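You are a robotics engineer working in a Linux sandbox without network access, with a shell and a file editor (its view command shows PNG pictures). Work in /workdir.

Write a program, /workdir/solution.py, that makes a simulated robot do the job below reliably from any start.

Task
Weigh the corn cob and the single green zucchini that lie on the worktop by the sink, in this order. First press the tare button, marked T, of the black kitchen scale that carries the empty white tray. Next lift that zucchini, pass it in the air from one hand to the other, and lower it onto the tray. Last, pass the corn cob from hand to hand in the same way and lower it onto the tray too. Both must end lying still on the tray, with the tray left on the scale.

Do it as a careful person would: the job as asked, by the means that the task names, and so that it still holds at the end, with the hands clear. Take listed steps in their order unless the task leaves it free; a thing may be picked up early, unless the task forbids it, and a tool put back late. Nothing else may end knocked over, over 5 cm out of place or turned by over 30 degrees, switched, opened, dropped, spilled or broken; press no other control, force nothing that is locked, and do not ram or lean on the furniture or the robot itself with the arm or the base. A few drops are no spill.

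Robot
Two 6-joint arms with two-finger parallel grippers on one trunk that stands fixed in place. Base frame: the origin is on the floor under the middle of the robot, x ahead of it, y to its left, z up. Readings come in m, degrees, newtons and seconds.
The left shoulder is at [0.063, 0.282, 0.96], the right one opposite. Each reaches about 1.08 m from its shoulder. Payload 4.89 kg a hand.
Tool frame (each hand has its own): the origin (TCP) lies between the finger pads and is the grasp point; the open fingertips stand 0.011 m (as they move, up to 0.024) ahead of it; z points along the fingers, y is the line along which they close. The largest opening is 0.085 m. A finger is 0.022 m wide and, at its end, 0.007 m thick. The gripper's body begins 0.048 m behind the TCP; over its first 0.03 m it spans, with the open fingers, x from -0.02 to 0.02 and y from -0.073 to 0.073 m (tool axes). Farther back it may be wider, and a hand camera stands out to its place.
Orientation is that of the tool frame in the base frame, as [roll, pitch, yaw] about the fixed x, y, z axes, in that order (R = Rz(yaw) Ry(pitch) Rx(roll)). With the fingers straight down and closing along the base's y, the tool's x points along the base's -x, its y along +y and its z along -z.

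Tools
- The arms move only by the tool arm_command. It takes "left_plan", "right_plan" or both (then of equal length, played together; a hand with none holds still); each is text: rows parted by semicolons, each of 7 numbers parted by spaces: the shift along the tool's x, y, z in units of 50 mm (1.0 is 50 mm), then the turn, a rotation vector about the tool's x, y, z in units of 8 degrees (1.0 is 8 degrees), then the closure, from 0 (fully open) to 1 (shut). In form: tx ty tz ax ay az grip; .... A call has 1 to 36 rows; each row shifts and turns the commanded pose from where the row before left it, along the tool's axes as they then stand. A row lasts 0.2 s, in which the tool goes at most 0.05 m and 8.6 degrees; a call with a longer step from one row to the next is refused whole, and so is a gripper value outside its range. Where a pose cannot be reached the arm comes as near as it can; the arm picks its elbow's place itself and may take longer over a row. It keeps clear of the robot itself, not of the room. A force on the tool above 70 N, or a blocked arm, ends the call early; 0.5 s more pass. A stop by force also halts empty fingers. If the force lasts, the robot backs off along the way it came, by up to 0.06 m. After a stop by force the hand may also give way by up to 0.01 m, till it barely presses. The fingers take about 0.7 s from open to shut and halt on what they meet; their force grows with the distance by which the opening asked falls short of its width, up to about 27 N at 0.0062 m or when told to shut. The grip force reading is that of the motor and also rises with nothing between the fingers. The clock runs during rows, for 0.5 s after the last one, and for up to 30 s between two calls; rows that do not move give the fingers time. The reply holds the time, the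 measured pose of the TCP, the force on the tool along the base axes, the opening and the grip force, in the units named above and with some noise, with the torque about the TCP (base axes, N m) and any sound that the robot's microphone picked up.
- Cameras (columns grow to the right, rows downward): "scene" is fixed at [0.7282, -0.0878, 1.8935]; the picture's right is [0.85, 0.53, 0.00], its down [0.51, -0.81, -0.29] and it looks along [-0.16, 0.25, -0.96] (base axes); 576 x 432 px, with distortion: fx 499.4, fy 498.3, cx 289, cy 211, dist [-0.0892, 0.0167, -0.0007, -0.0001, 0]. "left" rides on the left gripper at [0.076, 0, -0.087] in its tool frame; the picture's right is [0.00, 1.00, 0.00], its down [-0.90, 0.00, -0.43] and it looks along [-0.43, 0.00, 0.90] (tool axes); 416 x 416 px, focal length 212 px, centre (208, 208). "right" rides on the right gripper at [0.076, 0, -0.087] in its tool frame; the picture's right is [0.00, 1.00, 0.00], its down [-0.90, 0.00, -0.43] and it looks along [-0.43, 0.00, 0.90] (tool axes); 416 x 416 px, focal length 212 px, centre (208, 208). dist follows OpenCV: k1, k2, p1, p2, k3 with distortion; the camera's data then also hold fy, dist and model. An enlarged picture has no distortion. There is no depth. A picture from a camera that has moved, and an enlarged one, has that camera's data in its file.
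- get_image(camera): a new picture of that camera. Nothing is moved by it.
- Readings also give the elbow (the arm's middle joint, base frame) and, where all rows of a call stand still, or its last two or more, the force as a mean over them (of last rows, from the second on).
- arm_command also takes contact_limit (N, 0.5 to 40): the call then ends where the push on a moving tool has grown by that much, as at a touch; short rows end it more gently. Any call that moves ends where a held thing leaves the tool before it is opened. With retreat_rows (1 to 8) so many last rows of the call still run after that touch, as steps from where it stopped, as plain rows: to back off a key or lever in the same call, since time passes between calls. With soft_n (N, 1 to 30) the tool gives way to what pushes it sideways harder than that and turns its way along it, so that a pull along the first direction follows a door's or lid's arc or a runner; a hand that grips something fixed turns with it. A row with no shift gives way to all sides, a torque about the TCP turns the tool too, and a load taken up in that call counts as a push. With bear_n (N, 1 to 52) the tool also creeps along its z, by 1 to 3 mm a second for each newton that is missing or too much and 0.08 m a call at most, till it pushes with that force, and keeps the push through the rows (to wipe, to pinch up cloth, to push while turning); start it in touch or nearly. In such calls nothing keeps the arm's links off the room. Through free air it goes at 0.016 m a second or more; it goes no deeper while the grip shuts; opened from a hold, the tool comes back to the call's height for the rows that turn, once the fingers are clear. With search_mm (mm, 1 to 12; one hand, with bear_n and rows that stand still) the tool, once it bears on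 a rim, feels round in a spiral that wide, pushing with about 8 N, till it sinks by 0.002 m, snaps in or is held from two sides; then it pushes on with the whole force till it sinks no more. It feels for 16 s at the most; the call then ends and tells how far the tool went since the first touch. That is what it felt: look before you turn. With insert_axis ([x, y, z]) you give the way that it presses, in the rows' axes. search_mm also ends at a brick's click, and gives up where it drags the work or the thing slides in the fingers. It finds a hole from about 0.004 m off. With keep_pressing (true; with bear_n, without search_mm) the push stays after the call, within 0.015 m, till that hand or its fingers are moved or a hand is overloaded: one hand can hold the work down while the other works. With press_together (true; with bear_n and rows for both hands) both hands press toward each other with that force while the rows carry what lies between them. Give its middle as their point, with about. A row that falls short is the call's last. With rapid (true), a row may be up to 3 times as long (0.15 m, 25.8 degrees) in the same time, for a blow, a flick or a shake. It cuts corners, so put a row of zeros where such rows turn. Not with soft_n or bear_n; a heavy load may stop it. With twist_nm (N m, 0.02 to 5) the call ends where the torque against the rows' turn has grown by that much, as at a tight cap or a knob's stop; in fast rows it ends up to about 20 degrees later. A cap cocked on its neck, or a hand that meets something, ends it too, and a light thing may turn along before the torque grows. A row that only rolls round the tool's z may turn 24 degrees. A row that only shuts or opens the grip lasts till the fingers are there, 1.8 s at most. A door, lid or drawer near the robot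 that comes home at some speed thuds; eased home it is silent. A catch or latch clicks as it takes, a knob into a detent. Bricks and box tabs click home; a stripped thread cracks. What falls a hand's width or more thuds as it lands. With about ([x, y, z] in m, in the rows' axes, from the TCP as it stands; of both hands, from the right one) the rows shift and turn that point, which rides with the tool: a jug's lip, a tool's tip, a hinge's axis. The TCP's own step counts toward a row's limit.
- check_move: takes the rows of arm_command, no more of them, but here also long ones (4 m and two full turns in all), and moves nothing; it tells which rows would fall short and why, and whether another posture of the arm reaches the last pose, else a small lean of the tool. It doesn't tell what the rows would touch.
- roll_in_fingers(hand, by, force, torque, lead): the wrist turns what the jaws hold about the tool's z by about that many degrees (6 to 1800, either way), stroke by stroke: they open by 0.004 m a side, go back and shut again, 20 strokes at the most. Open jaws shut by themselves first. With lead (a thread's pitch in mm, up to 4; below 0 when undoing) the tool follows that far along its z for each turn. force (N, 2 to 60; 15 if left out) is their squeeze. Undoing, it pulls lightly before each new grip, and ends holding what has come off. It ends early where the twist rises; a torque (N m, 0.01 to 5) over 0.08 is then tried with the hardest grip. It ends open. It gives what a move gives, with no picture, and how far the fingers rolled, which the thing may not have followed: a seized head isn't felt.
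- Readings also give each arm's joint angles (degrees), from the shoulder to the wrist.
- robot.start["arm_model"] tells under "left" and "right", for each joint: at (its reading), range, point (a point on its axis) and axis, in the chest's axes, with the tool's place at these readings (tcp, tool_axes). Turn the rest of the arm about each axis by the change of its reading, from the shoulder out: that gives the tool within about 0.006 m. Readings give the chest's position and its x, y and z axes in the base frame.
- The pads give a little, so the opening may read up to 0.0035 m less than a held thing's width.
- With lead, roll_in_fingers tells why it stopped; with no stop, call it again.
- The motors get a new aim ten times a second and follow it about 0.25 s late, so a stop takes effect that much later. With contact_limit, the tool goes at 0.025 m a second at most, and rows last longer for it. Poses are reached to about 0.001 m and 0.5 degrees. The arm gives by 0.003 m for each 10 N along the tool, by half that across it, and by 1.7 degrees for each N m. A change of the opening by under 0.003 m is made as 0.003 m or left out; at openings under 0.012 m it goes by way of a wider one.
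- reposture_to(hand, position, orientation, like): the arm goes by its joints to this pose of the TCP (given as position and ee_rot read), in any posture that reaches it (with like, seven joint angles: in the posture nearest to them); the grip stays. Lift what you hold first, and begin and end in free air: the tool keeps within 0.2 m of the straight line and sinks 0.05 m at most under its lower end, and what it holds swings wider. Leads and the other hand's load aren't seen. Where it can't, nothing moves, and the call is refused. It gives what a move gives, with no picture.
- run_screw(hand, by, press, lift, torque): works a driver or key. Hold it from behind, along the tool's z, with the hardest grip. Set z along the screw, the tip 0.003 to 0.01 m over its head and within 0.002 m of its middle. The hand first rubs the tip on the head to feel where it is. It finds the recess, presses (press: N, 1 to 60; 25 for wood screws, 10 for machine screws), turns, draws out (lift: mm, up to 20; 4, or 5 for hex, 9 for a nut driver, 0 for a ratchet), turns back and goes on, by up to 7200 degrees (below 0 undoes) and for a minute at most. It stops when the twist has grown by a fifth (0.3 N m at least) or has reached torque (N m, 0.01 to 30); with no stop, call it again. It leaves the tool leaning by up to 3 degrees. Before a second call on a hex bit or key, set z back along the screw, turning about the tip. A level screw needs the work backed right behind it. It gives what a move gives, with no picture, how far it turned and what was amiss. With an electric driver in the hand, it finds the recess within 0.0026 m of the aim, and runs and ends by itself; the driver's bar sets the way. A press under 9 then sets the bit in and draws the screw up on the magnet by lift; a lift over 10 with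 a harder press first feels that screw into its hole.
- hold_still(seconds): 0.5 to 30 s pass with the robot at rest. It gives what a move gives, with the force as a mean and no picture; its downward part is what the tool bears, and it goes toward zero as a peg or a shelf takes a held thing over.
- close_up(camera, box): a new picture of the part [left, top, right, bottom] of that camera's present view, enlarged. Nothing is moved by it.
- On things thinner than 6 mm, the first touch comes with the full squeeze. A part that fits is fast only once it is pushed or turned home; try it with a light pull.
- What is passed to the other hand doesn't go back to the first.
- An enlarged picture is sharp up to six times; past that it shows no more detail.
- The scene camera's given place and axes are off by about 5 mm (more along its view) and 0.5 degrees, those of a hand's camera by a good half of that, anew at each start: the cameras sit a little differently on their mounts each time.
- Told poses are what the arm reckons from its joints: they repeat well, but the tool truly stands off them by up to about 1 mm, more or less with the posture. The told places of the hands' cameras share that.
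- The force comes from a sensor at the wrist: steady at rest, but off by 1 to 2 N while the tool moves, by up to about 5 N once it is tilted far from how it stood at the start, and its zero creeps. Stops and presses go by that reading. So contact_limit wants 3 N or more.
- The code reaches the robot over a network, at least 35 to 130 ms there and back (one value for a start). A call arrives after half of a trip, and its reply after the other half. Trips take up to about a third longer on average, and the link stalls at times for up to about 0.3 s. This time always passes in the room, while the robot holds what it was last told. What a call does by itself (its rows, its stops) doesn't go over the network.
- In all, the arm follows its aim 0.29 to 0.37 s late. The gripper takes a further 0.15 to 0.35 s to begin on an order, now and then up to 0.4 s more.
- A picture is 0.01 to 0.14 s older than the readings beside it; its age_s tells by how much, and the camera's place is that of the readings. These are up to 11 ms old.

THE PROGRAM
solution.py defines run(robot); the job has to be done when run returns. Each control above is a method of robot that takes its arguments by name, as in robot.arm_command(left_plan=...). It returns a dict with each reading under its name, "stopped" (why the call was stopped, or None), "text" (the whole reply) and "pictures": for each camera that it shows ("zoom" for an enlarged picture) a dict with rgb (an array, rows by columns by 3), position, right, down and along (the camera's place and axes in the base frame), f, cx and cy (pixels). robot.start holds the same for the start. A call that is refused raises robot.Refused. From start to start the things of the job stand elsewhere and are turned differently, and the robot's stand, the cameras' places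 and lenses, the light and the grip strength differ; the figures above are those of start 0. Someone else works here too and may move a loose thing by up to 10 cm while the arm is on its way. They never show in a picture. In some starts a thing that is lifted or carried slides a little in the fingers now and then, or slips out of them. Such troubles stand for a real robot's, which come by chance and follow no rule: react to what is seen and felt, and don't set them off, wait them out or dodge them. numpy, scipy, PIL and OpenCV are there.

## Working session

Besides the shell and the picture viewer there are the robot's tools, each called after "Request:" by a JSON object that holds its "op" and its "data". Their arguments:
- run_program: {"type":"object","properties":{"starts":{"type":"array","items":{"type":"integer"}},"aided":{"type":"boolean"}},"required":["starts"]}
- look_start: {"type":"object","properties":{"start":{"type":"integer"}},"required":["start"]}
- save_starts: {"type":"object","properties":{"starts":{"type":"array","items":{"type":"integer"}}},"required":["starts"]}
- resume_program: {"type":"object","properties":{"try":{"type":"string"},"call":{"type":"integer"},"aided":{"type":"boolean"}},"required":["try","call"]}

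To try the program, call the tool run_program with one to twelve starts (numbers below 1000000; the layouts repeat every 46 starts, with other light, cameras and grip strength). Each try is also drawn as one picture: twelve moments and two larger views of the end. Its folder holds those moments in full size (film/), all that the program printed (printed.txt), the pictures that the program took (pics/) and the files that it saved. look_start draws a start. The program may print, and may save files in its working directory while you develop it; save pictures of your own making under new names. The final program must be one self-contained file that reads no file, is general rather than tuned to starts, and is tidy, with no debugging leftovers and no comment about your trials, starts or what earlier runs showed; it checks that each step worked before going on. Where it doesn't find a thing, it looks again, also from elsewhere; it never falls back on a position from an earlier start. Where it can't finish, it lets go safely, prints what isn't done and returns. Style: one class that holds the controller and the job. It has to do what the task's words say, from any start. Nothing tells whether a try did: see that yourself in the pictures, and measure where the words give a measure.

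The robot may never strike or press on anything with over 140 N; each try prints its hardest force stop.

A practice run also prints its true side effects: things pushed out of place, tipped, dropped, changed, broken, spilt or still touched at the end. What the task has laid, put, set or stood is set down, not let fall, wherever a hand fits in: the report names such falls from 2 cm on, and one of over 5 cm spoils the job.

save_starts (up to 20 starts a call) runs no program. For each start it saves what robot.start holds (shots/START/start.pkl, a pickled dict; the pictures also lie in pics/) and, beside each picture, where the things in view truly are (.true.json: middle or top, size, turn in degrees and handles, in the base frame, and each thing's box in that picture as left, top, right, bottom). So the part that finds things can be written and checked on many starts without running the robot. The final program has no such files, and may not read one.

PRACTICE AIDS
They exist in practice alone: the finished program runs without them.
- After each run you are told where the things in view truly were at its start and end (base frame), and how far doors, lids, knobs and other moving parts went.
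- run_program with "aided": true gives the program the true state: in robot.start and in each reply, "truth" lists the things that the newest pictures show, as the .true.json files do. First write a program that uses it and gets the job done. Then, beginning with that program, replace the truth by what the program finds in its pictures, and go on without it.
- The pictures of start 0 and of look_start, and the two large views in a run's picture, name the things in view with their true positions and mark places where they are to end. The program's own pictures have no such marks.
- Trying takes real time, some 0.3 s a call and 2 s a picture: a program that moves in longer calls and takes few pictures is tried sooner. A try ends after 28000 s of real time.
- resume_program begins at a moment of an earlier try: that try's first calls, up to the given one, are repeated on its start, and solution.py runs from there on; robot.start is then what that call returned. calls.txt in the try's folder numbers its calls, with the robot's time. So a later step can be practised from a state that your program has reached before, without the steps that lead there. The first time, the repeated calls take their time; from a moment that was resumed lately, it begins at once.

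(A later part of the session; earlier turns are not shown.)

```bash
cd /workdir && for d in runs/018*; do echo == $d; grep 'tray \(left\|right\)\|find.*\(left\|right\)\|Weighing\|Taring\|click' $d/log.txt | cut -c1-130; done
```

```text
== runs/018_start103
  tray left False
  tray right True [-3. -4.] -1.0
Taring: the tare button is out of reach.
  [21 t41.0] right [0.7655, -0.1738, 0.9526] [0.2, 0.7, 2.2] 0.0 heard: click / stopped in row 13 (right hand): the force on the t
  find[34] left zucchini [0.665, 0.011, 0.933] 121.0 0 err NOT FOUND
  find[37] right zucchini [0.665, 0.011, 0.933] 121.0 0 err [ 0.  3. -1.] 0
  find[40] left zucchini [0.665, 0.011, 0.933] 121.0 0 err [-3.  2. -1.] -3
  find[80] left corn cob [1.022, -0.384, 0.933] -133.0 2 err NOT FOUND
  find[83] right corn cob [1.022, -0.384, 0.933] -133.0 2 err NOT FOUND
  find[86] left corn cob [1.022, -0.384, 0.933] -133.0 2 err NOT FOUND
  find[89] right corn cob [1.022, -0.384, 0.933] -133.0 2 err [ 3. -1.  0.] 0
  find[92] right corn cob [1.022, -0.384, 0.933] -133.0 2 err [-1. -2.  0.] 0
== runs/018_start112
  tray left True [-2. -3.] 0.4
Taring: the tare button is out of reach.
  [17 t31.6] right [0.8476, -0.0712, 0.9535] [0.5, -0.1, 2.2] 0.0 heard: click / stopped in row 14 (right hand): the force on the 
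  find[30] left zucchini [1.001, 0.185, 0.933] 14.0 0 err [ 4. -4. -1.] -2
  find[33] left zucchini [1.001, 0.185, 0.933] 14.0 0 err [-3. -8. -1.] -15
  find[75] left corn cob [0.769, -0.207, 0.933] 89.0 2 err NOT FOUND
  find[78] right corn cob [0.769, -0.207, 0.933] 89.0 2 err [-1.  0.  0.] 1
  find[81] right corn cob [0.769, -0.207, 0.933] 89.0 2 err [-2.  0.  0.] 0
== runs/018_start95
  tray left True [-4. -3.] 0.5
Taring: the tare button is out of reach.
  [17 t31.3] right [0.893, -0.0705, 0.954] [0.0, 0.2, 1.6] 0.0 heard: click / stopped in row 14 (right hand): the force on the too
  find[30] left zucchini [0.936, 0.241, 0.933] -113.0 0 err [ 0. -2. -1.] 0
  find[33] left zucchini [0.936, 0.241, 0.933] -113.0 0 err [ 2.  1. -1.] 1
  find[69] left corn cob [1.052, -0.3, 0.933] -89.0 2 err NOT FOUND
  find[72] right corn cob [1.052, -0.3, 0.933] -89.0 2 err [-7.  4.  0.] 0
Weighing the corn cob: no hold on it can be reached.
  find[79] left corn cob [1.052, -0.3, 0.933] -89.0 2 err NOT FOUND
  find[82] right corn cob [1.052, -0.3, 0.933] -89.0 2 err [-10.   4.   0.] -2
Weighing the corn cob: no hold on it can be reached.
  find[89] left corn cob [1.052, -0.3, 0.933] -89.0 2 err NOT FOUND
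  find[92] right corn cob [1.052, -0.3, 0.933] -89.0 2 err NOT FOUND
  find[95] left corn cob [1.052, -0.3, 0.933] -89.0 2 err NOT FOUND
  find[98] right corn cob [1.052, -0.3, 0.933] -89.0 2 err [-7. -2.  0.] 1
Weighing the corn cob: no hold on it can be reached.
  find[105] left corn cob [1.052, -0.3, 0.933] -89.0 2 err NOT FOUND
  find[108] right corn cob [1.052, -0.3, 0.933] -89.0 2 err [32. -0.  0.] 38
  find[111] right corn cob [1.052, -0.3, 0.933] -89.0 2 err [-0.  2.  0.] 0
  find[113] right corn cob [1.052, -0.3, 0.933] -89.0 2 err [-0. -1.  0.] -1
== runs/018_start97
  tray left True [-5.  0.] 0.1
  [15 t30.6] left [0.8686, -0.0752, 0.9545] [-0.8, 0.5, 3.2] 0.0 heard: click / stopped in row 13 (left hand): the force on the to
Taring: the scale is not where it was.
  [29 t58.1] right [0.8782, -0.0715, 0.9542] [1.0, 0.4, 1.8] 0.0 heard: click / stopped in row 14 (right hand): the force on the t
  find[42] left zucchini [1.105, 0.265, 0.933] 53.0 0 err NOT FOUND
  find[45] right zucchini [1.105, 0.265, 0.933] 53.0 0 err NOT FOUND
  find[48] left zucchini [1.105, 0.265, 0.933] 53.0 0 err [-15.  -5.  -1.] -162
  find[51] left zucchini [1.105, 0.265, 0.933] 53.0 0 err [ 2.  1. -1.] 0
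  find[92] left corn cob [0.76, -0.158, 0.933] -1.0 2 err [19.  7.  0.] 178
  find[95] right corn cob [0.76, -0.158, 0.933] -1.0 2 err [ 1. -1.  0.] 0
  find[97] right corn cob [0.76, -0.158, 0.933] -1.0 2 err [ 0. -1.  0.] 0
```

```bash
cd /workdir && wc -l job.py && sed -n 1,480p job.py
```

```text
1324 job.py
"""Tare a kitchen scale, then pass a zucchini and a corn cob from hand to hand onto its tray.

Poses are 4 x 4 matrices in the base frame, lengths are in metres and angles in degrees.
Solids are stood in for by spheres, given as rows of (x, y, z, radius).
"""

from types import SimpleNamespace

import cv2
import numpy as np
from numpy.linalg import inv, norm
from scipy.spatial import cKDTree
from scipy.spatial.transform import Rotation

# The robot.
SIDE = {"left": 1, "right": -1}
OTHER = {"left": "right", "right": "left"}
ARM_BASE = np.array([0.06, 0.42, 0.96])
UPPER_ARM, FOREARM, WRIST_OFFSET, WRIST_LINK, HAND_LENGTH = 0.425, 0.392, 0.134, 0.100, 0.242
REST_PLACE = np.array([0.36, 0.30, 1.20])
CAMERA_PLACE, CAMERA_AXIS = np.array([0.076, 0, -0.087]), np.array([-0.43, 0, 0.90])
WIDE, SHUT = 0.085, 0.0
ROW_SHIFT, ROW_TURN, MAX_ROWS = 0.05, 8.0, 36

# The workplace. The scale's frame lies under its display, with x toward the tray.
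WORKTOP, SCALE_TOP, BUTTON_TOP, TRAY_FLOOR, TRAY_RIM = 0.910, 0.928, 0.931, 0.931, 0.946
WORK_CENTRE, WORK_HALF = (0.88, -0.06), (0.35, 0.72)
WALL_X = 1.18
CLUTTER_HEIGHT = 0.085
SCALE_MIDDLE, SCALE_HALF = 0.086, (0.110, 0.085)
DISPLAY_HALF, BUTTON_Y = (0.0125, 0.030), -0.055
TRAY_MIDDLE, TRAY_HALF, TRAY_WALL = 0.126, (0.095, 0.150), 0.005

# The vegetables, in the order of the job: (place along the axis, radius) in mm, where their
# telling colour begins, and how far from the middle a hand may hold them (best place first).
VEGETABLES = (
    dict(name="zucchini", coloured_from=-0.064, holds=(0.022, 0.030, 0.038),
         profile=((-63.6, 1), (-62.8, 6), (-59, 12), (-54, 15.6), (-49, 18), (-39, 20.6), (-15, 20.6),
                  (15, 20.2), (33, 19), (41, 16.8), (50, 12.3), (57, 6.3), (58, 1))),
    dict(name="corn cob", coloured_from=-0.078, holds=(0.026, 0.038, 0.050),
         profile=((-111, 6), (-108, 9.3), (-77, 22), (-60, 23.2), (-15, 22.7), (20, 21.6), (50, 20.3),
                  (75, 18), (92, 14.5), (103, 10), (110, 5), (112, 1))),
)
LUMPINESS = 0.0012

# The manner of working.
STAND_OFF, LIFT = 0.08, 0.06
CLOSE_BY = 0.025, 25
HAND_SPACING = 0.044
WANTED_GAP = 0.012
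ATTEMPTS = 6
BLURS = (4.0, 2.4, 1.4)


class WeighingJob:
    """Finds the things, plans the two arms' moves and carries out the weighing."""

    def __init__(self, robot):
        self.robot = robot
        self.readings = robot.start
        self.aim = {hand: self._tool(hand) for hand in SIDE}
        self.opening = {hand: WIDE for hand in SIDE}
        self.camera_shift = {camera: np.zeros(3) for camera in ("left", "right", "scene")}
        self.scale = self.tray = self.clutter = None
        self.bumps = np.empty((0, 3))
        self.things = [self._describe(**kind) for kind in VEGETABLES]

    @staticmethod
    def _describe(name, coloured_from, holds, profile):
        """A vegetable's shape, with its axis along x, and what is known of its whereabouts."""
        stations, radii = np.array(profile).T / 1000
        angles = np.linspace(0, 2 * np.pi, 20, endpoint=False)
        skin = np.array([(s, r * np.cos(a), r * np.sin(a))
                         for s, r in zip(stations, radii) for a in angles])
        radii = radii + LUMPINESS
        core = np.linspace(stations[0] + 0.012, stations[-1] - 0.012, 11)
        spheres = np.column_stack([core, 0 * core, 0 * core, np.interp(core, stations, radii)])
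        return SimpleNamespace(
            name=name, stations=stations, radii=radii, radius=radii.max(), holds=holds,
            slack_opening=2 * radii.max() + 0.014, skin=skin, spheres=spheres,
            coloured_from=coloured_from, coloured=skin[skin[:, 0] >= coloured_from],
            lying=None, holder=None, in_hand=None, taker=None, set_down=False)

    # ------------------------------------------------------------------ the job

    def work(self):
        """Does the whole job, or lets go safely and prints what is left undone."""
        undone = ["pressing the tare button"] + [f"weighing the {t.name}" for t in self.things]
        try:
            self._get_ready()
            self._tare()
            undone.pop(0)
            for thing in self.things:
                self._weigh(thing)
                undone.pop(0)
            undone.append("leaving both vegetables still on the tray, and the tray on the scale")
            self._check_result()
        except (RuntimeError, self.robot.Refused) as trouble:
            print(f"Giving up: {trouble}.")
            try:
                self._let_go()
            except (RuntimeError, self.robot.Refused) as further:
                print(f"The hands could not be cleared: {further}.")
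            print(f"Not done: {'; '.join(undone)}.")
        else:
            print("Done: the zucchini and the corn cob lie still on the tared scale's tray.")

    def _get_ready(self):
        for hand in SIDE:
            self._grip(hand, WIDE)
            self._rest(hand)
            self._calibrate(hand)

    def _tare(self):
        """Presses T until the display shows a single digit."""
        for _ in range(ATTEMPTS):
            try:
                self._let_go()
                self._survey()
                self._press_button()
                pressed_at = self.scale
                self._survey()
                if not self._is_near(pressed_at, self.scale, 0.006, 4):
                    raise RuntimeError("the scale is not where it was")
                print("The scale is tared.")
                return
            except RuntimeError as trouble:
                print(f"Taring: {trouble}.")
        raise RuntimeError("the scale could not be tared")

    def _press_button(self):
        hand, press = self._plan_press()
        self._travel(hand, self._backed(press))
        scale, _ = self._read_panel(self._look(hand), self.scale)
        shift = (scale - self.scale) @ [0, BUTTON_Y, 0, 1]
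        self.camera_shift["scene"] += shift[:3]
        if norm(shift) > 0.025:
            raise RuntimeError("from close by, the scale is seen elsewhere")
        self.scale, self.tray, press = (
            self._pose(*shift[:3]) @ pose for pose in (self.scale, self.tray, press))
        self._grip(hand, SHUT)
        self._glide(hand, self._pose(z=0.012) @ press)
        self._glide(hand, self._pose(z=-0.014) @ press, step=0.002, contact_limit=9)
        self._glide(hand, self._pose(z=0.02) @ press)
        self._glide(hand, self._backed(press))
        self._grip(hand, WIDE)
        _, zeroed = self._read_panel(self._look(hand), self.scale)
        if not zeroed:
            raise RuntimeError("the display has not gone to zero")

    def _weigh(self, thing):
        """Gets one vegetable onto the tray; once passed on, it stays with the second hand."""
        for tries_left in range(2 * ATTEMPTS, -1, -1):
            try:
                self._let_go()
                self._survey(*(other for other in self.things if other is thing or other.set_down))
                if thing.set_down and self._on_tray(thing):
                    print(f"The {thing.name} lies on the tray.")
                    return
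                if tries_left:
                    self._pick_up(thing)
                    if thing.taker is None:
                        self._pass_over(thing)
                    self._put_down(thing, *self._tray_spots(thing))
                    thing.set_down = True
            except RuntimeError as trouble:
                print(f"Weighing the {thing.name}: {trouble}.")
        raise RuntimeError(f"the {thing.name} could not be put on the tray")

    def _check_result(self):
        """Waits until neither vegetable rolls any more, and puts back one that has left the tray."""
        for _ in range(2 * ATTEMPTS):
            before = [thing.lying for thing in self.things]
            self._note(self.robot.hold_still(seconds=2))
            self._survey(*self.things)
            strays = [thing for thing in self.things if not self._on_tray(thing)]
            if strays:
                self._weigh(strays[0])
            elif all(old is not None and abs((inv(old) @ thing.lying)[1, 3]) < 0.002
                     for thing, old in zip(self.things, before)):
                break
        else:
            raise RuntimeError("the vegetables do not come to rest on the tray")
        middle = (inv(self.scale) @ self.tray)[:2, 3] - (SCALE_MIDDLE, 0)
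        if np.any(np.abs(middle) > SCALE_HALF):
            raise RuntimeError("the tray has left the scale")

    def _pick_up(self, thing):
        """Looks from close by, following the vegetable if it was moved, then takes and lifts it."""
        hands = [thing.taker] if thing.taker else list(SIDE)
        plan = self._plan_pick(thing, hands)
        hand = plan.hand
        for _ in range(ATTEMPTS):
            self._travel(hand, self._backed(plan.tool))
            if not self._find(thing, self._look(hand), near=thing.lying):
                raise RuntimeError("it is no longer where it was seen")
            plan = self._plan_pick(thing, [hand])
            if self._is_near(self.aim[hand], self._backed(plan.tool), *CLOSE_BY):
                break
        else:
            raise RuntimeError("it keeps moving")
        self._travel(hand, self._backed(plan.tool))
        self._grip(hand, plan.opening)
        self._glide(hand, self._backed(plan.tool, 0.05))
        if self._glide(hand, plan.tool, step=0.005, contact_limit=6):
            if not self._is_near(self._tool(hand), plan.tool, 0.004, 3):
                self.bumps = np.vstack([self.bumps, self._lowest_finger(hand)])
                raise RuntimeError("the fingers met something on the way down")
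        thing.set_down = False
        self._grip(hand, SHUT)
        if not self._has_hold(hand, thing):
            raise RuntimeError("the fingers closed on nothing")
        thing.holder, thing.in_hand, thing.lying = hand, inv(plan.grip), None
        self._glide(hand, self._lifted(self.aim[hand]), step=0.012)
        self._check_seat(thing)

    def _pass_over(self, thing):
        """Brings the hands together; the first lets go only when the second has a firm hold."""
        giver, taker = thing.holder, OTHER[thing.holder]
        for _ in range(ATTEMPTS):
            plan = self._plan_meeting(thing)
            self._travel(giver, plan.giver)
            self._travel(taker, self._backed(plan.taker))
            self._track(thing)
            target = self._tool(giver) @ thing.in_hand @ plan.turn @ plan.grip
            if self._is_near(target, plan.taker, 0.008, 10):
                self._glide(taker, self._backed(target, 0.05))
                bumped = self._glide(taker, target, step=0.005, contact_limit=6)
                self._check_hold()
                if not bumped:
                    self._grip(taker, SHUT)
                    if self._has_hold(taker, thing):
                        break
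                    self._grip(taker, WIDE)
                self._back_off(taker)
            self._rest(taker)
        else:
            raise RuntimeError("the second hand got no hold")
        thing.holder, thing.taker, thing.in_hand = taker, taker, inv(plan.grip)
        self._grip(giver, WIDE)
        self._back_off(giver)
        self._track(thing)
        self._rest(giver)
        print(f"The {thing.name} has passed from the {giver} hand to the {taker}.")

    def _put_down(self, thing, spots, spot_cost):
        """Lowers the held vegetable onto one of the spots until it is felt to rest there."""
        hand = thing.holder
        for _ in range(ATTEMPTS):
            tool, seat = self._plan_placing(thing, hand, spots, spot_cost), thing.in_hand
            self._travel(hand, self._lifted(tool))
            self._check_seat(thing)
            if not self._is_near(seat, thing.in_hand, 0.004, 4):
                continue
            self._glide(hand, self._lifted(tool, 0.03), step=0.012)
            self._glide(hand, self._lifted(tool, 0.012), step=0.005, contact_limit=3.5)
            felt = (self.readings["stopped"]
                    or self._glide(hand, self._pose(z=-0.02) @ tool, step=0.0015, contact_limit=3.5))
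            if felt and self._tool(hand)[2, 3] < tool[2, 3] + 0.011:
                self._release(thing, hand, thing.slack_opening)
                return
            self._glide(hand, self._lifted(tool), step=0.012)
            self._watch(thing)
        raise RuntimeError("it does not touch down where it should")

    def _release(self, thing, hand, opening):
        thing.lying, thing.holder = self._tool(hand) @ thing.in_hand, None
        self._grip(hand, opening)
        self._back_off(hand)
        self._grip(hand, WIDE)
        self._rest(hand)

    def _let_go(self):
        """Sets down whatever is still held, on the worktop, and clears both hands away."""
        for thing in self.things:
            if thing.holder and not self._has_hold(thing.holder, thing):
                thing.holder = thing.lying = None
        holders = [thing.holder for thing in self.things]
        for hand in SIDE:
            if hand not in holders and self.aim[hand][0, 3] > REST_PLACE[0] + 0.05:
                self._grip(hand, max(self.opening[hand], 0.06))
                self._back_off(hand)
                self._grip(hand, WIDE)
                self._rest(hand)
        for thing in self.things:
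            if thing.holder:
                hand = thing.holder
                try:
                    self._put_down(thing, *self._worktop_spots(thing))
                except RuntimeError as trouble:
                    print(f"Setting the {thing.name} down: {trouble}.")
                    self._feel_down(thing, hand)

    def _feel_down(self, thing, hand):
        """The last resort: with the fingers pointing down, sinks until the worktop is felt."""
        if thing.holder:
            spots, cost = self._worktop_spots(thing)
            x, y = spots[cost.argmin(), :2, 3]
            self._travel(hand, self._pose(x, y, WORKTOP + 0.17, roll=180, yaw=180))
            lowest = self._pose(x, y, WORKTOP + 0.02, roll=180, yaw=180)
            self._glide(hand, lowest, step=0.003, contact_limit=5)
            self._release(thing, hand, 0.065)

    def _has_hold(self, hand, thing):
        return abs(self.readings[f"{hand}_finger_gap"] - 1.8 * thing.radius) < 0.012

    def _check_hold(self):
        for thing in self.things:
            if thing.holder and not self._has_hold(thing.holder, thing):
                thing.holder = thing.lying = None
                raise RuntimeError(f"the {thing.name} has slipped out of the hand")

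    def _on_tray(self, thing):
        """Whether the vegetable lies inside the rim, down on the tray's floor."""
        spheres = self._carry(inv(self.tray) @ thing.lying, thing.spheres)
        return (self._outline(spheres, TRAY_HALF).max() < 0
                and thing.lying[2, 3] < TRAY_FLOOR + thing.radius + 0.01)

    @staticmethod
    def _held_at(thing):
        """Where along its axis the pads hold the vegetable."""
        return (inv(thing.in_hand) @ [0, 0, 0.004, 1])[0]

    # ------------------------------------------------------------------ planning

    def _plan_press(self):
        """The hand, and its pose with the shut fingertips on the button."""
        lean, heading, yaw = self._grid(range(0, 41, 5), range(-60, 61, 20), range(-30, 31, 10))
        frames = (self.scale @ self._pose(y=BUTTON_Y, z=BUTTON_TOP, pitch=-lean, yaw=heading)
                  @ self._pose(roll=180, yaw=yaw - heading + 180))
        downhill = np.clip(-frames[:, 2, :2] * 0.1, (-0.008, -0.005), (0.008, 0.005))
        tools = frames @ self._pose(*-downhill.T, -self._finger_tip(SHUT))
        options = []
        for hand in SIDE:
            cost = (lean / 10) ** 2 + (yaw / 30) ** 2 + self._reach_cost(hand, tools)
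            cost += self._reach_cost(hand, self._backed(tools))
            best, total = self._cheapest(cost, lambda i: self._gap_cost(self._room_gap(
                self._body(hand, self._pose(z=0.004) @ tools[i], SHUT))))
            options.append((total, hand, best))
        total, hand, best = min(options)
        if not np.isfinite(total):
            raise RuntimeError("the tare button is out of reach")
        return hand, tools[best]

    def _plan_pick(self, thing, hands):
        """The best hold beside the lying vegetable's middle, leaving room for the other hand or,
        if it has been passed on already, fit for laying it on the tray."""
        end, along, lean, flip, depth, roll, skew, opening = self._grid(
            (0, 180), thing.holds, range(-10, 61, 10), (0, 180), (0.004, 0.008, 0.012, 0.016),
            range(-35, 36, 7), (-36, -26, -16, -8, 0, 8, 16, 26, 36), (0.062, 0.072, WIDE))
        cost = (self._hold_cost(thing, along, lean, depth) + (roll / 20) ** 2 + (skew / 7) ** 2
                + (WIDE - opening) * 30)
        if thing.taker:
            wanted = self._plan_last_hold(thing, thing.taker, 0, thing.holds[0])
            cost += (((lean - wanted.lean) / 6) ** 2 + ((depth - wanted.depth) / 0.003) ** 2
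                     + (flip != wanted.flip) * 8)
        tools = thing.lying @ self._hold(end, along, lean, flip, depth, roll, skew)
        lying = np.broadcast_to(thing.lying, tools.shape)
        options = []
        for hand in hands:
            at_hand = self._is_near(self.aim[hand], self._backed(tools), *CLOSE_BY)
            effort = self._angle_between(self.aim[hand], tools) / 200 + 5 * ~at_hand
            best, total = self._best_landing(thing, hand, tools, lying, opening, cost + effort)
            options.append((total - 10 * SIDE[hand] * thing.lying[1, 3], hand, best))
        total, hand, best = min(options)
        if not np.isfinite(total):
            raise RuntimeError("no hold on it can be reached")
        grip = self._hold(end[best], along[best], lean[best], flip[best], depth[best])
        return SimpleNamespace(hand=hand, tool=tools[best], grip=grip, opening=opening[best])

    def _plan_placing(self, thing, hand, spots, spot_cost):
        """The tool's pose for laying the held vegetable down. Where the hold leaves no better way,
        the fingers or one end of the vegetable come down first, by a few millimetres."""
        hover, pitch, manner_cost = np.array([
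            (0, 0, 0), (0.004, 0, 3), (0.008, 0, 8), (0, -5, 8), (0, 5, 8), (0, -10, 24), (0, 10, 24)]).T
        hover += thing.spheres[-1, 0] * np.sin(np.radians(abs(pitch)))
        manner, spot, roll = self._grid(range(len(hover)), range(len(spots)), range(-35, 36, 5))
        tools = spots[spot] @ self._pose(z=hover[manner], roll=roll, pitch=pitch[manner])
        tools = tools @ inv(thing.in_hand)
        cost = spot_cost[spot] + manner_cost[manner] + (roll / 20) ** 2
        best, total = self._best_landing(thing, hand, tools, spots[spot], thing.slack_opening, cost)
        if not np.isfinite(total):
            raise RuntimeError("no place for it can be reached")
        return tools[best]

    def _plan_last_hold(self, thing, hand, end, along):
        """The hold in which the second hand can best lay the vegetable on the tray."""
        ways = self._ways_to_tray(thing, end, along, *self._tray_spots(thing))
        best, total = self._best_landing(
            thing, hand, ways.tool, ways.lying, thing.slack_opening, ways.cost)
        if not np.isfinite(total):
            raise RuntimeError("no place on the tray can be reached")
        return SimpleNamespace(**{name: values[best] for name, values in vars(ways).items()})

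    def _ways_to_tray(self, thing, end, along, spots, spot_cost):
        """Several holds at each of the spots, rolled about the vegetable's axis in several ways."""
        spot, lean, flip, depth, roll = self._grid(
            range(len(spots)), (10, 25, 40, 52), (0, 180), (0.004, 0.009, 0.014), range(-30, 31, 10))
        cost = spot_cost[spot] + self._hold_cost(thing, along, lean, depth) + (roll / 20) ** 2
        tool = spots[spot] @ self._hold(end, along, lean, flip, depth, roll)
        return SimpleNamespace(
            spot=spot, lying=spots[spot], tool=tool, lean=lean, flip=flip, depth=depth, cost=cost)

    def _plan_meeting(self, thing):
        """Where and how both hands hold the vegetable at once, low over the worktop."""
        giver, taker = thing.holder, OTHER[thing.holder]
        hold, held_at = inv(thing.in_hand), self._held_at(thing)
        along = np.clip(HAND_SPACING - abs(held_at), 0.012, thing.holds[-1])
        end = 180 * (held_at > 0)
        last = self._plan_last_hold(thing, taker, end, along)
        grip = self._hold(end, along, last.lean, last.flip, last.depth)

        turns = np.arange(-180, 180, 15)
        taking = self._pose(roll=turns) @ grip
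        backs = (0, 0.015, 0.03, 0.05)
        gaps = [self._gap_between(self._hand(self._backed(hold, a), giver_opening),
                                  self._hand(self._backed(taking, b), taker_opening))
                for back in backs for a, b, giver_opening, taker_opening in (
                    (0, back, 2 * thing.radius, WIDE), (back, 0, WIDE, 2 * thing.radius))]
        turn_cost = self._gap_cost(np.min(gaps, axis=0))

        x, y, z, pitch, yaw = self._grid(
            (0.72, 0.78, 0.84), (-0.1, 0, 0.1), (1.02, 1.06, 1.11), (-20, 0, 20), range(0, 360, 15))
        sites = self._pose(x, y, z, pitch=pitch, yaw=yaw)
        site_cost = (z - 1.02) * 40 + (pitch / 15) ** 2 + abs(y) * 3 + (0.84 - x) * 5
        rolls = np.arange(-75, 76, 15)
        rolled = sites[:, None] @ self._pose(roll=rolls)
        tools, costs = {}, {}
        for hand, held in ((giver, hold), (taker, grip)):
            tools[hand] = rolled @ held
            costs[hand] = (self._reach_cost(hand, tools[hand]) + (rolls / 70) ** 2
                           + self._reach_cost(hand, self._backed(tools[hand])))
        travel = self._joints_for(giver, tools[giver]) - self._joints_for(giver, self.aim[giver])
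        costs[giver] += np.nan_to_num(abs(travel).max(axis=-1)) / 200
        site, first, second = self._grid(range(len(sites)), range(len(rolls)), range(len(rolls)))
        turn = (rolls[second] - rolls[first] - turns[0]) // 15
        cost = (site_cost[site] + costs[giver][site, first] + costs[taker][site, second]
                + turn_cost[turn])

        def crowding(i):
            giving, taking = tools[giver][site[i], first[i]], tools[taker][site[i], second[i]]
            arms = self._arm(giver, giving), self._arm(taker, taking)
            bodies = self._body(giver, giving, WIDE), self._body(taker, taking, WIDE)
            gaps = [self._room_gap(body, thing) - 0.015 for body in bodies]
            gaps += [self._room_gap(self._carry(sites[site[i]], thing.spheres), thing) - 0.02]
            gaps += [self._gap_between(arm, body) - 0.03 for arm, body in zip(arms, bodies[::-1])]
            return self._gap_cost(np.min(gaps, axis=0))

        best, total = self._cheapest(cost, crowding)
        if not np.isfinite(total):
            raise RuntimeError("the hands cannot meet on it as it is held")
        return SimpleNamespace(
            giver=tools[giver][site[best], first[best]], grip=grip,
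            taker=tools[taker][site[best], second[best]], turn=self._pose(roll=turns[turn[best]]))

    def _plan_look(self, hand, point, axis):
        """A pose that gives the hand's camera a free view of the point, best along the axis."""
        lean, heading, spin, distance = self._grid(
            range(0, 61, 15), range(-120, 121, 30), range(0, 360, 45), (0.30, 0.38, 0.48))
        turned = self._pose(*point, pitch=-lean, yaw=heading) @ self._pose(roll=180, yaw=spin)
        tools = turned @ self._pose(*-(CAMERA_PLACE + np.outer(distance, CAMERA_AXIS)).T)
        rays = turned[:, :3, :3] @ CAMERA_AXIS
        cost = (self._reach_cost(hand, tools) + 8 * distance + 5 * (1 - abs(rays @ axis))
                + abs(spin - 180) / 180)
        other = self._spheres_now(OTHER[hand])

        def crowding(i):
            body = self._body(hand, tools[i], WIDE)
            sight = np.insert(point - rays[i, None] * np.linspace(0.07, 0.3, 8)[:, None], 3, 0, axis=-1)
            gap = np.minimum(self._room_gap(body), self._gap_between(body, other))
            return (self._gap_cost(gap - 0.03, wanted=0.04)
                    + 100 * np.maximum(0.03 - self._gap_between(sight, other), 0))

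        best, total = self._cheapest(cost, crowding)
        if not np.isfinite(total):
            raise RuntimeError("no place to look from can be reached")
        return tools[best]

    def _tray_spots(self, thing):
        """The best poses on the tray, with their costs; they leave room for a later vegetable."""
```

```bash
cd /workdir && sed -n 480,900p job.py
```

```text
        """The best poses on the tray, with their costs; they leave room for a later vegetable."""
        later = next((other for other in self.things if other is not thing and not other.set_down), None)
        spots, cost = self._fitting_spots(thing, 1 if later else 2)
        if later:
            cost += self._hindrance(thing, spots, later)
        keep = np.argsort(cost)[:600]
        return spots[keep], cost[keep]

    def _fitting_spots(self, thing, fineness, *ignored):
        """Poses on the tray's floor that keep off its rim and off what lies there."""
        x, y, yaw = self._grid(
            np.linspace(-0.06, 0.06, 10 * fineness + 1), np.linspace(-0.08, 0.08, 8 * fineness + 1),
            np.arange(0, 360, 15 / fineness))
        spots = self._pose(x, y, TRAY_FLOOR + thing.radius, yaw=yaw)
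        spheres = self._carry(spots, thing.spheres)
        margin = -(self._outline(spheres, TRAY_HALF) + spheres[..., 3]).max(axis=-1) - TRAY_WALL
        spots = self.tray @ spots
        gap = np.minimum(margin, self._room_gap(self._carry(
            self._pose(z=0.01) @ spots, thing.spheres), thing, *ignored, floors=False) - 0.008)
        if gap.max() <= 0:
            raise RuntimeError(f"the tray has no room for the {thing.name}")
        cost = self._gap_cost(gap, wanted=0.016) + (x / 0.08) ** 2 + (y / 0.12) ** 2
        return spots[gap > 0], cost[gap > 0]

    def _hindrance(self, thing, spots, later):
        """For each spot, the cost of the best way to lay the later vegetable down beside it."""
        on_the_right = later.lying is None or later.lying[1, 3] < self.tray[1, 3]
        ways = self._ways_to_tray(later, 0, later.holds[0], *self._fitting_spots(later, 1, thing))
        cost = self._landing_cost(later, "left" if on_the_right else "right", ways.tool, ways.lying,
                                  later.slack_opening, ways.cost)
        order = np.argsort(cost)
        best = order[np.unique(ways.spot[order], return_index=True)[1]]
        least = np.full(len(spots), 30.0)
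        for i in best[np.isfinite(cost[best])]:
            spheres = np.vstack([self._hand(ways.tool[i], later.slack_opening),
                                 self._carry(ways.lying[i], later.spheres + (0, 0, 0, 0.012))])
            hopeful = least > cost[i]
            gap = self._gap_to(thing, spots[hopeful], spheres)
            least[hopeful] = np.minimum(least[hopeful], cost[i] + self._gap_cost(gap, wanted=0.02))
        return least

    def _worktop_spots(self, thing):
        """Free poses on the worktop that both hands can reach."""
        x, y, yaw = self._grid(
            np.arange(0.70, 0.96, 0.05), np.arange(-0.35, 0.26, 0.05), range(0, 360, 30))
        spots = self._pose(x, y, WORKTOP + thing.radius, yaw=yaw)
        gap = self._room_gap(self._carry(spots, thing.spheres), thing, floors=False)
        cost = self._gap_cost(gap - 0.01, wanted=0.03) + (abs(x - 0.75) + abs(y)) * 5
        cost[self._floor_height(spots[:, :2, 3]) > WORKTOP] = np.inf
        return spots, cost

    def _best_landing(self, thing, hand, tools, lying, opening, cost):
        """The cheapest of the poses in which the hand takes or leaves a lying vegetable."""
        opening = np.broadcast_to(opening, cost.shape)

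        def crowding(i):
            gaps = []
            for back in (0, 0.015, 0.035, 0.06):
                body = self._body(hand, self._backed(tools[i], back), opening[i])
                gaps += [self._room_gap(body, thing), 1.5 * self._gap_to(thing, lying[i], body)]
            gaps.append(self._room_gap(self._hand(tools[i], 1.9 * thing.radius), thing))
            return self._gap_cost(np.min(gaps, axis=0))

        return self._cheapest(self._landing_cost(thing, hand, tools, lying, opening, cost), crowding)

    def _landing_cost(self, thing, hand, tools, lying, opening, cost):
        """Adds the quick terms: the fingers' height over the ground, and the arm's reach."""
        ground = lying[:, 2, 3] - thing.radius
        height = np.empty(len(tools))
        for width in np.unique(opening):
            pick = np.broadcast_to(opening == width, cost.shape)
            spheres = np.vstack([self._hand_shape(w)[:22] for w in (width, 1.9 * thing.radius)])
            height[pick] = (tools[pick, 2, :3] @ spheres[:, :3].T - spheres[:, 3]).min(axis=1)
        cost = cost + np.where(height + tools[:, 2, 3] - ground > 0.002, 0, np.inf)
        for stage in (lambda t: t, self._lifted, self._backed):
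            left = np.isfinite(cost)
            cost[left] += self._reach_cost(hand, stage(tools[left])) / 2
        return cost

    def _hold(self, end, along, lean, flip, depth, roll=0, skew=0):
        """The tool's pose in a vegetable's frame: astride one half, leaning toward that end."""
        return (self._pose(yaw=end) @ self._pose(x=along, roll=roll, yaw=skew)
                @ self._pose(pitch=lean) @ self._pose(z=depth, roll=180, yaw=flip))

    @staticmethod
    def _hold_cost(thing, along, lean, depth):
        return (((along - thing.holds[0]) / 0.008) ** 2 + ((lean - 8) / 30) ** 2
                + ((depth - 0.004) / 0.006) ** 2)

    def _reach_cost(self, hand, tools):
        """Rises near a stretched elbow, a straight wrist and the joints' ends; else near zero."""
        _, _, elbow, tilt, wrist, spin = np.moveaxis(self._joints_for(hand, tools), -1, 0)
        cost = ((np.maximum(35 - elbow, 0) / 14) ** 3 + (np.maximum(abs(spin) - 150, 0) / 20) ** 2
                + (np.maximum(abs(wrist - 90) - 45, 0) / 15) ** 2)
        fine = ((elbow > 10) & (elbow < 150) & (tilt > 25) & (tilt < 255)
                & (abs(wrist - 90) < 72) & (abs(spin) < 171))
        return np.where(fine, cost, np.inf)

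    @staticmethod
    def _gap_cost(gap, wanted=WANTED_GAP):
        return np.where(gap > 0, 8 * (np.maximum(wanted - gap, 0) / wanted) ** 2, np.inf)

    @staticmethod
    def _cheapest(cost, extra_cost, batch=150, limit=24000):
        """The index and total of the cheapest option; the dear extra cost is worked out lazily."""
        order = np.argsort(cost)[:limit]
        order = order[np.isfinite(cost[order])]
        best, least = 0, np.inf
        for start in range(0, len(order), batch):
            some = order[start:start + batch]
            if cost[some[0]] >= least:
                break
            total = cost[some] + extra_cost(some)
            if total.min() < least:
                best, least = some[total.argmin()], total.min()
        return best, least

    # ------------------------------------------------------------------ shapes and gaps

    @staticmethod
    def _finger_tip(opening):
        """How far the fingertips stand ahead of the TCP; the fingers swing on links."""
        return np.sqrt(0.0571 ** 2 - (opening / 2 - 0.005) ** 2) - 0.0325

    def _hand_shape(self, opening):
        """The gripper as spheres in the tool frame; the first 22 are the ends of the fingers."""
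        face, tip = opening / 2, self._finger_tip(opening)
        knuckle = np.array([face + 0.0245, tip - 0.052])
        crank = np.array([0.062 - 0.09 * max(0.04 - opening, 0), -0.066 - 0.26 * opening])
        joint, root = np.array([face + 0.007, tip - 0.043]), np.array([0.013, -0.08])
        finger = [(0.0085, face + 0.005, tip - 0.002, 0.002), (0.0085, face + 0.002, tip - 0.002, 0.002),
                  (0.005, face + 0.009, tip - 0.011, 0.005), (0.005, face + 0.007, tip - 0.024, 0.007),
                  (0.007, *knuckle, 0.008)]
        links = [(0.005, face + 0.007, tip - 0.034, 0.008)]
        links += [(0.007, *(knuckle + t * (crank - knuckle)), 0.008) for t in (0.33, 0.67, 1)]
        links += [(0.011, *(joint + t * (root - joint)), 0.008) for t in (0, 0.25, 0.5, 0.75)]
        mirrors = np.array([(1, 1, 1, 1), (-1, 1, 1, 1), (1, -1, 1, 1), (-1, -1, 1, 1)])
        mounts = [(0.081, 0, -0.102, 0.022), (-0.043, 0, -0.103, 0.024)]
        housing = [(0, 0.011, -0.067, 0.018), (0, -0.011, -0.067, 0.018), (0, 0.025, -0.087, 0.022),
                   (0, -0.025, -0.087, 0.022), (0, 0, -0.125, 0.042), (0, 0, -0.165, 0.042)]
        return np.vstack([(mirrors[:, None] * finger).reshape(-1, 4), mounts,
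                          (mirrors[:, None] * links).reshape(-1, 4), housing])

    def _hand(self, tools, opening):
        widths, which = np.unique(opening, return_inverse=True)
        shapes = np.array([self._hand_shape(width) for width in widths])
        return self._carry(tools, shapes[which.reshape(np.shape(opening))])

    def _arm(self, hand, tools):
        """The arm's links, from the shoulder to the gripper, as spheres."""
        shoulder, elbow, forearm_end, wrist_start, wrist, inward = self._links(
            hand, self._joints_for(hand, tools))[1]
        along = tools[..., :3, 2]
        links = ((shoulder + 0.138 * inward, elbow + 0.138 * inward, 0.06, 5),
                 (elbow + 0.06 * inward, elbow, 0.065, 2), (elbow, forearm_end, 0.042, 8),
                 (forearm_end - 0.02 * inward, wrist_start, 0.046, 4),
                 (1.3 * wrist_start - 0.3 * wrist, wrist, 0.046, 4),
                 (wrist - 0.025 * along, wrist + 0.05 * along, 0.045, 3))
        spheres = [np.insert(a + t * (b - a), 3, radius, axis=-1)
                   for a, b, radius, count in links for t in np.linspace(0, 1, count)]
        return np.nan_to_num(np.stack(spheres, axis=-2), nan=0.0)

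    def _body(self, hand, tools, opening):
        return np.concatenate([self._hand(tools, opening), self._arm(hand, tools)], axis=-2)

    def _lowest_finger(self, hand):
        tips = self._hand(self._tool(hand), self.opening[hand])[:20, :3]
        return tips[tips[:, 2].argmin()]

    def _room_gap(self, spheres, *ignored, floors=True):
        """The least gap to the room and the things in it. Level surfaces are known more
        exactly than the rest, so a gap above them counts threefold."""
        centres, radii, height = spheres[..., :3], spheres[..., 3], spheres[..., 2]
        over_top = np.maximum(WORK_CENTRE[0] - WORK_HALF[0] - centres[..., 0], 0)
        level = np.where(over_top > 0, np.hypot(over_top, np.maximum(height - WORKTOP, 0)),
                         height - WORKTOP)
        gap = WALL_X + 0.01 - centres[..., 0]
        if self.tray is not None:
            scale, tray = self._footprints(centres[..., :2])
            for outline, top in ((scale - 0.004, SCALE_TOP), (tray, TRAY_FLOOR)):
                level = np.minimum(level, np.hypot(np.maximum(outline, 0), np.maximum(height - top, 0)))
            rim = np.maximum(abs(tray + TRAY_WALL / 2) - TRAY_WALL / 2, 0)
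            gap = np.minimum(gap, np.hypot(rim, np.maximum(height - TRAY_RIM, 0)))
        if self.clutter is not None:
            gap = np.minimum(gap, self.clutter.query(centres, distance_upper_bound=0.12)[0] + 0.004)
        gap = gap - radii
        if floors:
            gap = np.minimum(gap, 3 * (level - radii))
        gap = gap.min(axis=-1)
        for thing in self.things:
            if thing.lying is not None and not any(thing is other for other in ignored):
                gap = np.minimum(gap, self._gap_to(thing, thing.lying, spheres))
        return gap

    def _gap_to(self, thing, poses, spheres):
        """The least gap between the spheres and a vegetable at the given pose or poses."""
        offsets = spheres[..., :3] - poses[..., None, :3, 3]
        axis = poses[..., None, :3, 0]
        along = np.clip((offsets * axis).sum(axis=-1), thing.spheres[0, 0], thing.spheres[-1, 0])
        radius = np.interp(along, thing.stations, thing.radii)
        return (norm(offsets - along[..., None] * axis, axis=-1) - radius - spheres[..., 3]).min(axis=-1)

    @staticmethod
    def _gap_between(first, second):
        distance = norm(first[..., :, None, :3] - second[..., None, :, :3], axis=-1)
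        return (distance - first[..., :, None, 3] - second[..., None, :, 3]).min(axis=(-1, -2))

    @staticmethod
    def _outline(points, half):
        """Signed distance in x and y from the edge of a rectangle about the origin."""
        beyond = abs(points[..., :2]) - half
        return norm(np.maximum(beyond, 0), axis=-1) + np.minimum(beyond.max(axis=-1), 0)

    def _footprints(self, places):
        """Signed distances of places in x and y from the scale's edge and from the tray's."""
        solids = (self.scale @ self._pose(x=SCALE_MIDDLE), SCALE_HALF), (self.tray, TRAY_HALF)
        return [self._outline((places - pose[:2, 3]) @ pose[:2, :2], half) for pose, half in solids]

    def _floor_height(self, places):
        """The height of the worktop, scale, tray or rim at the given x and y."""
        if self.tray is None:
            return np.full(places.shape[:-1], WORKTOP)
        scale, tray = self._footprints(places)
        return np.select([tray < -TRAY_WALL, tray < 0, scale < 0],
                         [TRAY_FLOOR, TRAY_RIM, SCALE_TOP], WORKTOP)

    def _resting(self, thing, x, y, yaw):
        """The pose in which a vegetable at this place lies on what is under it."""
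        along = np.arange(thing.stations[0] + 0.014, thing.stations[-1] - 0.014, 0.003)
        places = (x, y) + np.outer(along, (np.cos(np.radians(yaw)), np.sin(np.radians(yaw))))
        radii = np.interp(along, thing.stations, thing.radii)
        lowest = self._floor_height(places) + radii
        for other in self.things:
            if other is not thing and other.lying is not None:
                under = self._carry(other.lying, other.spheres)
                overlap = (radii[:, None] + under[:, 3]) ** 2 - np.square(
                    places[:, None] - under[:, :2]).sum(axis=-1)
                tops = np.where(overlap > 0.035 ** 2, under[:, 2] + np.sqrt(abs(overlap)), 0)
                lowest = np.maximum(lowest, tops.max(axis=1))
        slopes = np.linspace(-0.5, 0.5, 101)
        middles = (lowest - np.outer(slopes, along)).max(axis=1) + 0.001 * abs(slopes)
        pitch = -np.degrees(np.arctan(slopes[middles.argmin()]))
        return self._pose(x, y, middles.min(), pitch=pitch, yaw=yaw)

    # ------------------------------------------------------------------ kinematics

    @staticmethod
    def _pose(x=0.0, y=0.0, z=0.0, roll=0.0, pitch=0.0, yaw=0.0):
        """Poses from places and fixed-axis angles; arrays are broadcast."""
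        x, y, z, *angles = np.broadcast_arrays(x, y, z, roll, pitch, yaw)
        (cr, cp, cy), (sr, sp, sy) = np.cos(np.radians(angles)), np.sin(np.radians(angles))
        rows = np.array([[cy * cp, cy * sp * sr - sy * cr, cy * sp * cr + sy * sr, x],
                         [sy * cp, sy * sp * sr + cy * cr, sy * sp * cr - cy * sr, y],
                         [-sp, cp * sr, cp * cr, z], [0 * sp, 0 * sp, 0 * sp, 0 * sp + 1]])
        return np.ascontiguousarray(np.moveaxis(rows, (0, 1), (-2, -1)))

    @staticmethod
    def _grid(*axes):
        return [values.ravel() for values in np.meshgrid(*axes, indexing="ij")]

    @staticmethod
    def _carry(poses, points):
        """Points or spheres given in a frame, in the frame that its poses are given in."""
        moved = points[..., :3] @ np.swapaxes(poses[..., :3, :3], -1, -2) + poses[..., None, :3, 3]
        rest = np.broadcast_to(points[..., 3:], moved.shape[:-1] + (points.shape[-1] - 3,))
        return np.concatenate([moved, rest], axis=-1)

    @staticmethod
    def _backed(tools, distance=STAND_OFF):
        """Drawn back along the fingers."""
        moved = tools.copy()
        moved[..., :3, 3] -= distance * tools[..., :3, 2]
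        return moved

    @staticmethod
    def _lifted(tools, height=LIFT):
        """Raised, and drawn in a little where the hand leans, which spares the arm's reach."""
        moved = tools.copy()
        moved[..., :2, 3] -= 0.3 * height * tools[..., :2, 2]
        moved[..., 2, 3] += height
        return moved

    @staticmethod
    def _angle_between(first, second):
        trace = (first[..., :3, :3] * second[..., :3, :3]).sum(axis=(-1, -2))
        return np.degrees(np.arccos(np.clip((trace - 1) / 2, -1, 1)))

    def _is_near(self, first, second, distance, angle):
        return ((norm(first[..., :3, 3] - second[..., :3, 3], axis=-1) < distance)
                & (self._angle_between(first, second) < angle))

    @staticmethod
    def _joints_for(hand, tools):
        """The six joint angles, with the elbow up, for the tool poses; NaN where out of reach."""
        side, along = SIDE[hand], tools[..., :3, 2]
        wrist = tools[..., :3, 3] - HAND_LENGTH * along - ARM_BASE * (1, side, 1)
        with np.errstate(invalid="ignore", divide="ignore"):
            heading = (np.arctan2(wrist[..., 1], wrist[..., 0])
                       + side * np.arcsin(WRIST_OFFSET / norm(wrist[..., :2], axis=-1)))
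            ahead = np.stack([np.cos(heading), np.sin(heading), 0 * heading], axis=-1)
            across = np.stack([-np.sin(heading), np.cos(heading), 0 * heading], axis=-1)
            link = np.cross(along, across)
            link /= norm(link, axis=-1, keepdims=True)
            out = ((wrist - WRIST_LINK * link) * ahead).sum(axis=-1)
            up = wrist[..., 2] - WRIST_LINK * link[..., 2]
            elbow = np.arccos((out ** 2 + up ** 2 - UPPER_ARM ** 2 - FOREARM ** 2)
                              / (2 * UPPER_ARM * FOREARM))
            shoulder = np.arctan2(out, up) - np.arctan2(
                FOREARM * np.sin(elbow), UPPER_ARM + FOREARM * np.cos(elbow))
            dip = np.arctan2(-link[..., 2], (link * ahead).sum(axis=-1))
            bend = np.arccos(-side * (along * across).sum(axis=-1))
            spin = np.arctan2(-side * (link * tools[..., :3, 1]).sum(axis=-1),
                              -(link * tools[..., :3, 0]).sum(axis=-1))
        return np.degrees(np.stack(
            [-side * heading, shoulder, elbow, shoulder + elbow - dip, bend, spin], axis=-1))

    def _links(self, hand, joints):
        """The tool poses for joint angles, with the links' ends and the way to the robot's middle."""
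        side = SIDE[hand]
        base, shoulder, elbow, tilt, bend, spin = np.moveaxis(joints, -1, 0)
        at_shoulder = self._pose(*ARM_BASE * (1, side, 1), pitch=shoulder, yaw=-side * base)
        at_elbow = at_shoulder @ self._pose(z=UPPER_ARM, pitch=elbow)
        at_forearm_end = at_elbow @ self._pose(z=FOREARM, pitch=-tilt)
        at_wrist_start = at_forearm_end @ self._pose(y=-side * WRIST_OFFSET)
        at_wrist = at_wrist_start @ self._pose(x=WRIST_LINK, roll=side * (bend - 90))
        tools = at_wrist @ self._pose(z=-HAND_LENGTH, roll=180, yaw=180 + side * spin)
        frames = (at_shoulder, at_elbow, at_forearm_end, at_wrist_start, at_wrist)
        return tools, [frame[..., :3, 3] for frame in frames] + [-side * at_shoulder[..., :3, 1]]

    # ------------------------------------------------------------------ moving

    def _note(self, reply):
        self.readings = reply
        return reply

    def _tool(self, hand):
        return self._pose(*self.readings[f"{hand}_position"], *self.readings[f"{hand}_ee_rot"])

    def _rest(self, hand):
        self._travel(hand, self._pose(*REST_PLACE * (1, SIDE[hand], 1), roll=180, yaw=180))

    def _back_off(self, hand):
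        """Draws the hand back along its fingers, as far as the arm's reach allows."""
        goals = [self._backed(self.aim[hand], share * STAND_OFF) for share in (1, 0.85, 0.7, 0.5, 0.25)]
        goals = [goal for goal in goals if self._joints_for(hand, goal)[2] > 5]
        if goals:
            self._glide(hand, goals[0], step=0.012)

    def _travel(self, hand, goal):
        """Goes to a pose by the joints, on the lowest arc that is clear."""
        if self._is_near(self.aim[hand], goal, 0.006, 1):
            return
        start, end = self._joints_for(hand, self.aim[hand]), self._joints_for(hand, goal)
        if np.isnan(start).any():
            start = np.delete(self.readings[f"{hand}_joint angles"], 2)
        if np.isnan(end).any():
            raise RuntimeError("a pose is out of reach")
        load = next((thing for thing in self.things if thing.holder == hand), None)
        other = self._spheres_now(OTHER[hand])

        def arc(rise, late):
            def path(t):
                joints = start + np.outer(t, end - start)
                joints[:, 5] = start[5] + (end[5] - start[5]) * np.interp(t, late, (0, 1))
                joints[:, 1] -= rise * np.sin(np.pi * t) ** 0.7
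                return self._links(hand, joints)[0]
            return path

        def cost(path, rise):
            t = np.linspace(0, 1, 41)
            tools = path(t)
            body = self._body(hand, tools, self.readings[f"{hand}_finger_gap"])
            if load:
                body = np.concatenate([body, self._carry(tools @ load.in_hand, load.spheres)], axis=1)
            gap = np.minimum(self._room_gap(body, load), self._gap_between(body, other))
            wanted = np.minimum(0.03, np.minimum(gap[0] + 0.1 * t, gap[-1] + 0.1 * (1 - t)))
            return 1000 * (wanted - gap).max() + 0.5 * rise, gap.min() > min(gap[0], gap[-1], 0.004) - 0.003

        options = [(*cost(arc(rise, late), rise), rise, late) for rise in (0, 2, 4, 7, 11, 16, 22)
                   for late in ((0, 1), (0, 0.6), (0.4, 1))]
        _, clear, rise, late = min(options, key=lambda option: (not option[1], option[0]))
        if not clear:
            raise RuntimeError("no clear way was found")
        step, turn = (0.03, 6) if load else (0.045, 8)
        if self._follow(hand, arc(rise, late), step, turn):
            raise RuntimeError(f"the {hand} arm was stopped on its way")

    def _glide(self, hand, goal, step=0.02, **options):
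        """Goes to a pose in a straight line; tells whether it was stopped."""
        start = self.aim[hand]
        turn = Rotation.from_matrix(start[:3, :3].T @ goal[:3, :3]).as_rotvec()

        def path(t):
            poses = self._pose(*(start[:3, 3] + np.outer(t, goal[:3, 3] - start[:3, 3])).T)
            poses[:, :3, :3] = start[:3, :3] @ Rotation.from_rotvec(np.outer(t, turn)).as_matrix()
            return poses

        return self._follow(hand, path, step, 5, **options)

    def _follow(self, hand, path, step, turn, **options):
        """Cuts a path, a function from 0..1 to poses, into rows; free moves start and end softly."""
        t = np.linspace(0, 1, 200)
        shifts, turns = self._steps(path(t))
        effort = np.maximum(norm(shifts, axis=1) / step, norm(turns, axis=1) / turn) + 1e-9
        effort = np.r_[0, np.cumsum(effort)]
        ease = 0 if options else 0.5
        share = np.linspace(0, 1, int(effort[-1] * (1 + ease)) + 3)[1:]
        share -= ease * np.sin(2 * np.pi * share) / (2 * np.pi)
        poses = path(np.interp(np.r_[share, 1] * effort[-1], effort, t))
        stopped = any(self._send(hand, poses[first:first + MAX_ROWS], **options)
                      for first in range(0, len(poses), MAX_ROWS))
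        self._check_hold()
        slack = 0.005 + 0.02 * norm(shifts, axis=1).sum()
        if not stopped and not self._is_near(self._tool(hand), poses[-1], slack, 4):
            self.aim[hand] = self._tool(hand)
            raise RuntimeError(f"the {hand} hand fell short of its goal")
        return stopped

    def _grip(self, hand, opening):
        if opening != self.opening[hand] or abs(self.readings[f"{hand}_finger_gap"] - opening) > 0.01:
            self.opening[hand] = opening
```

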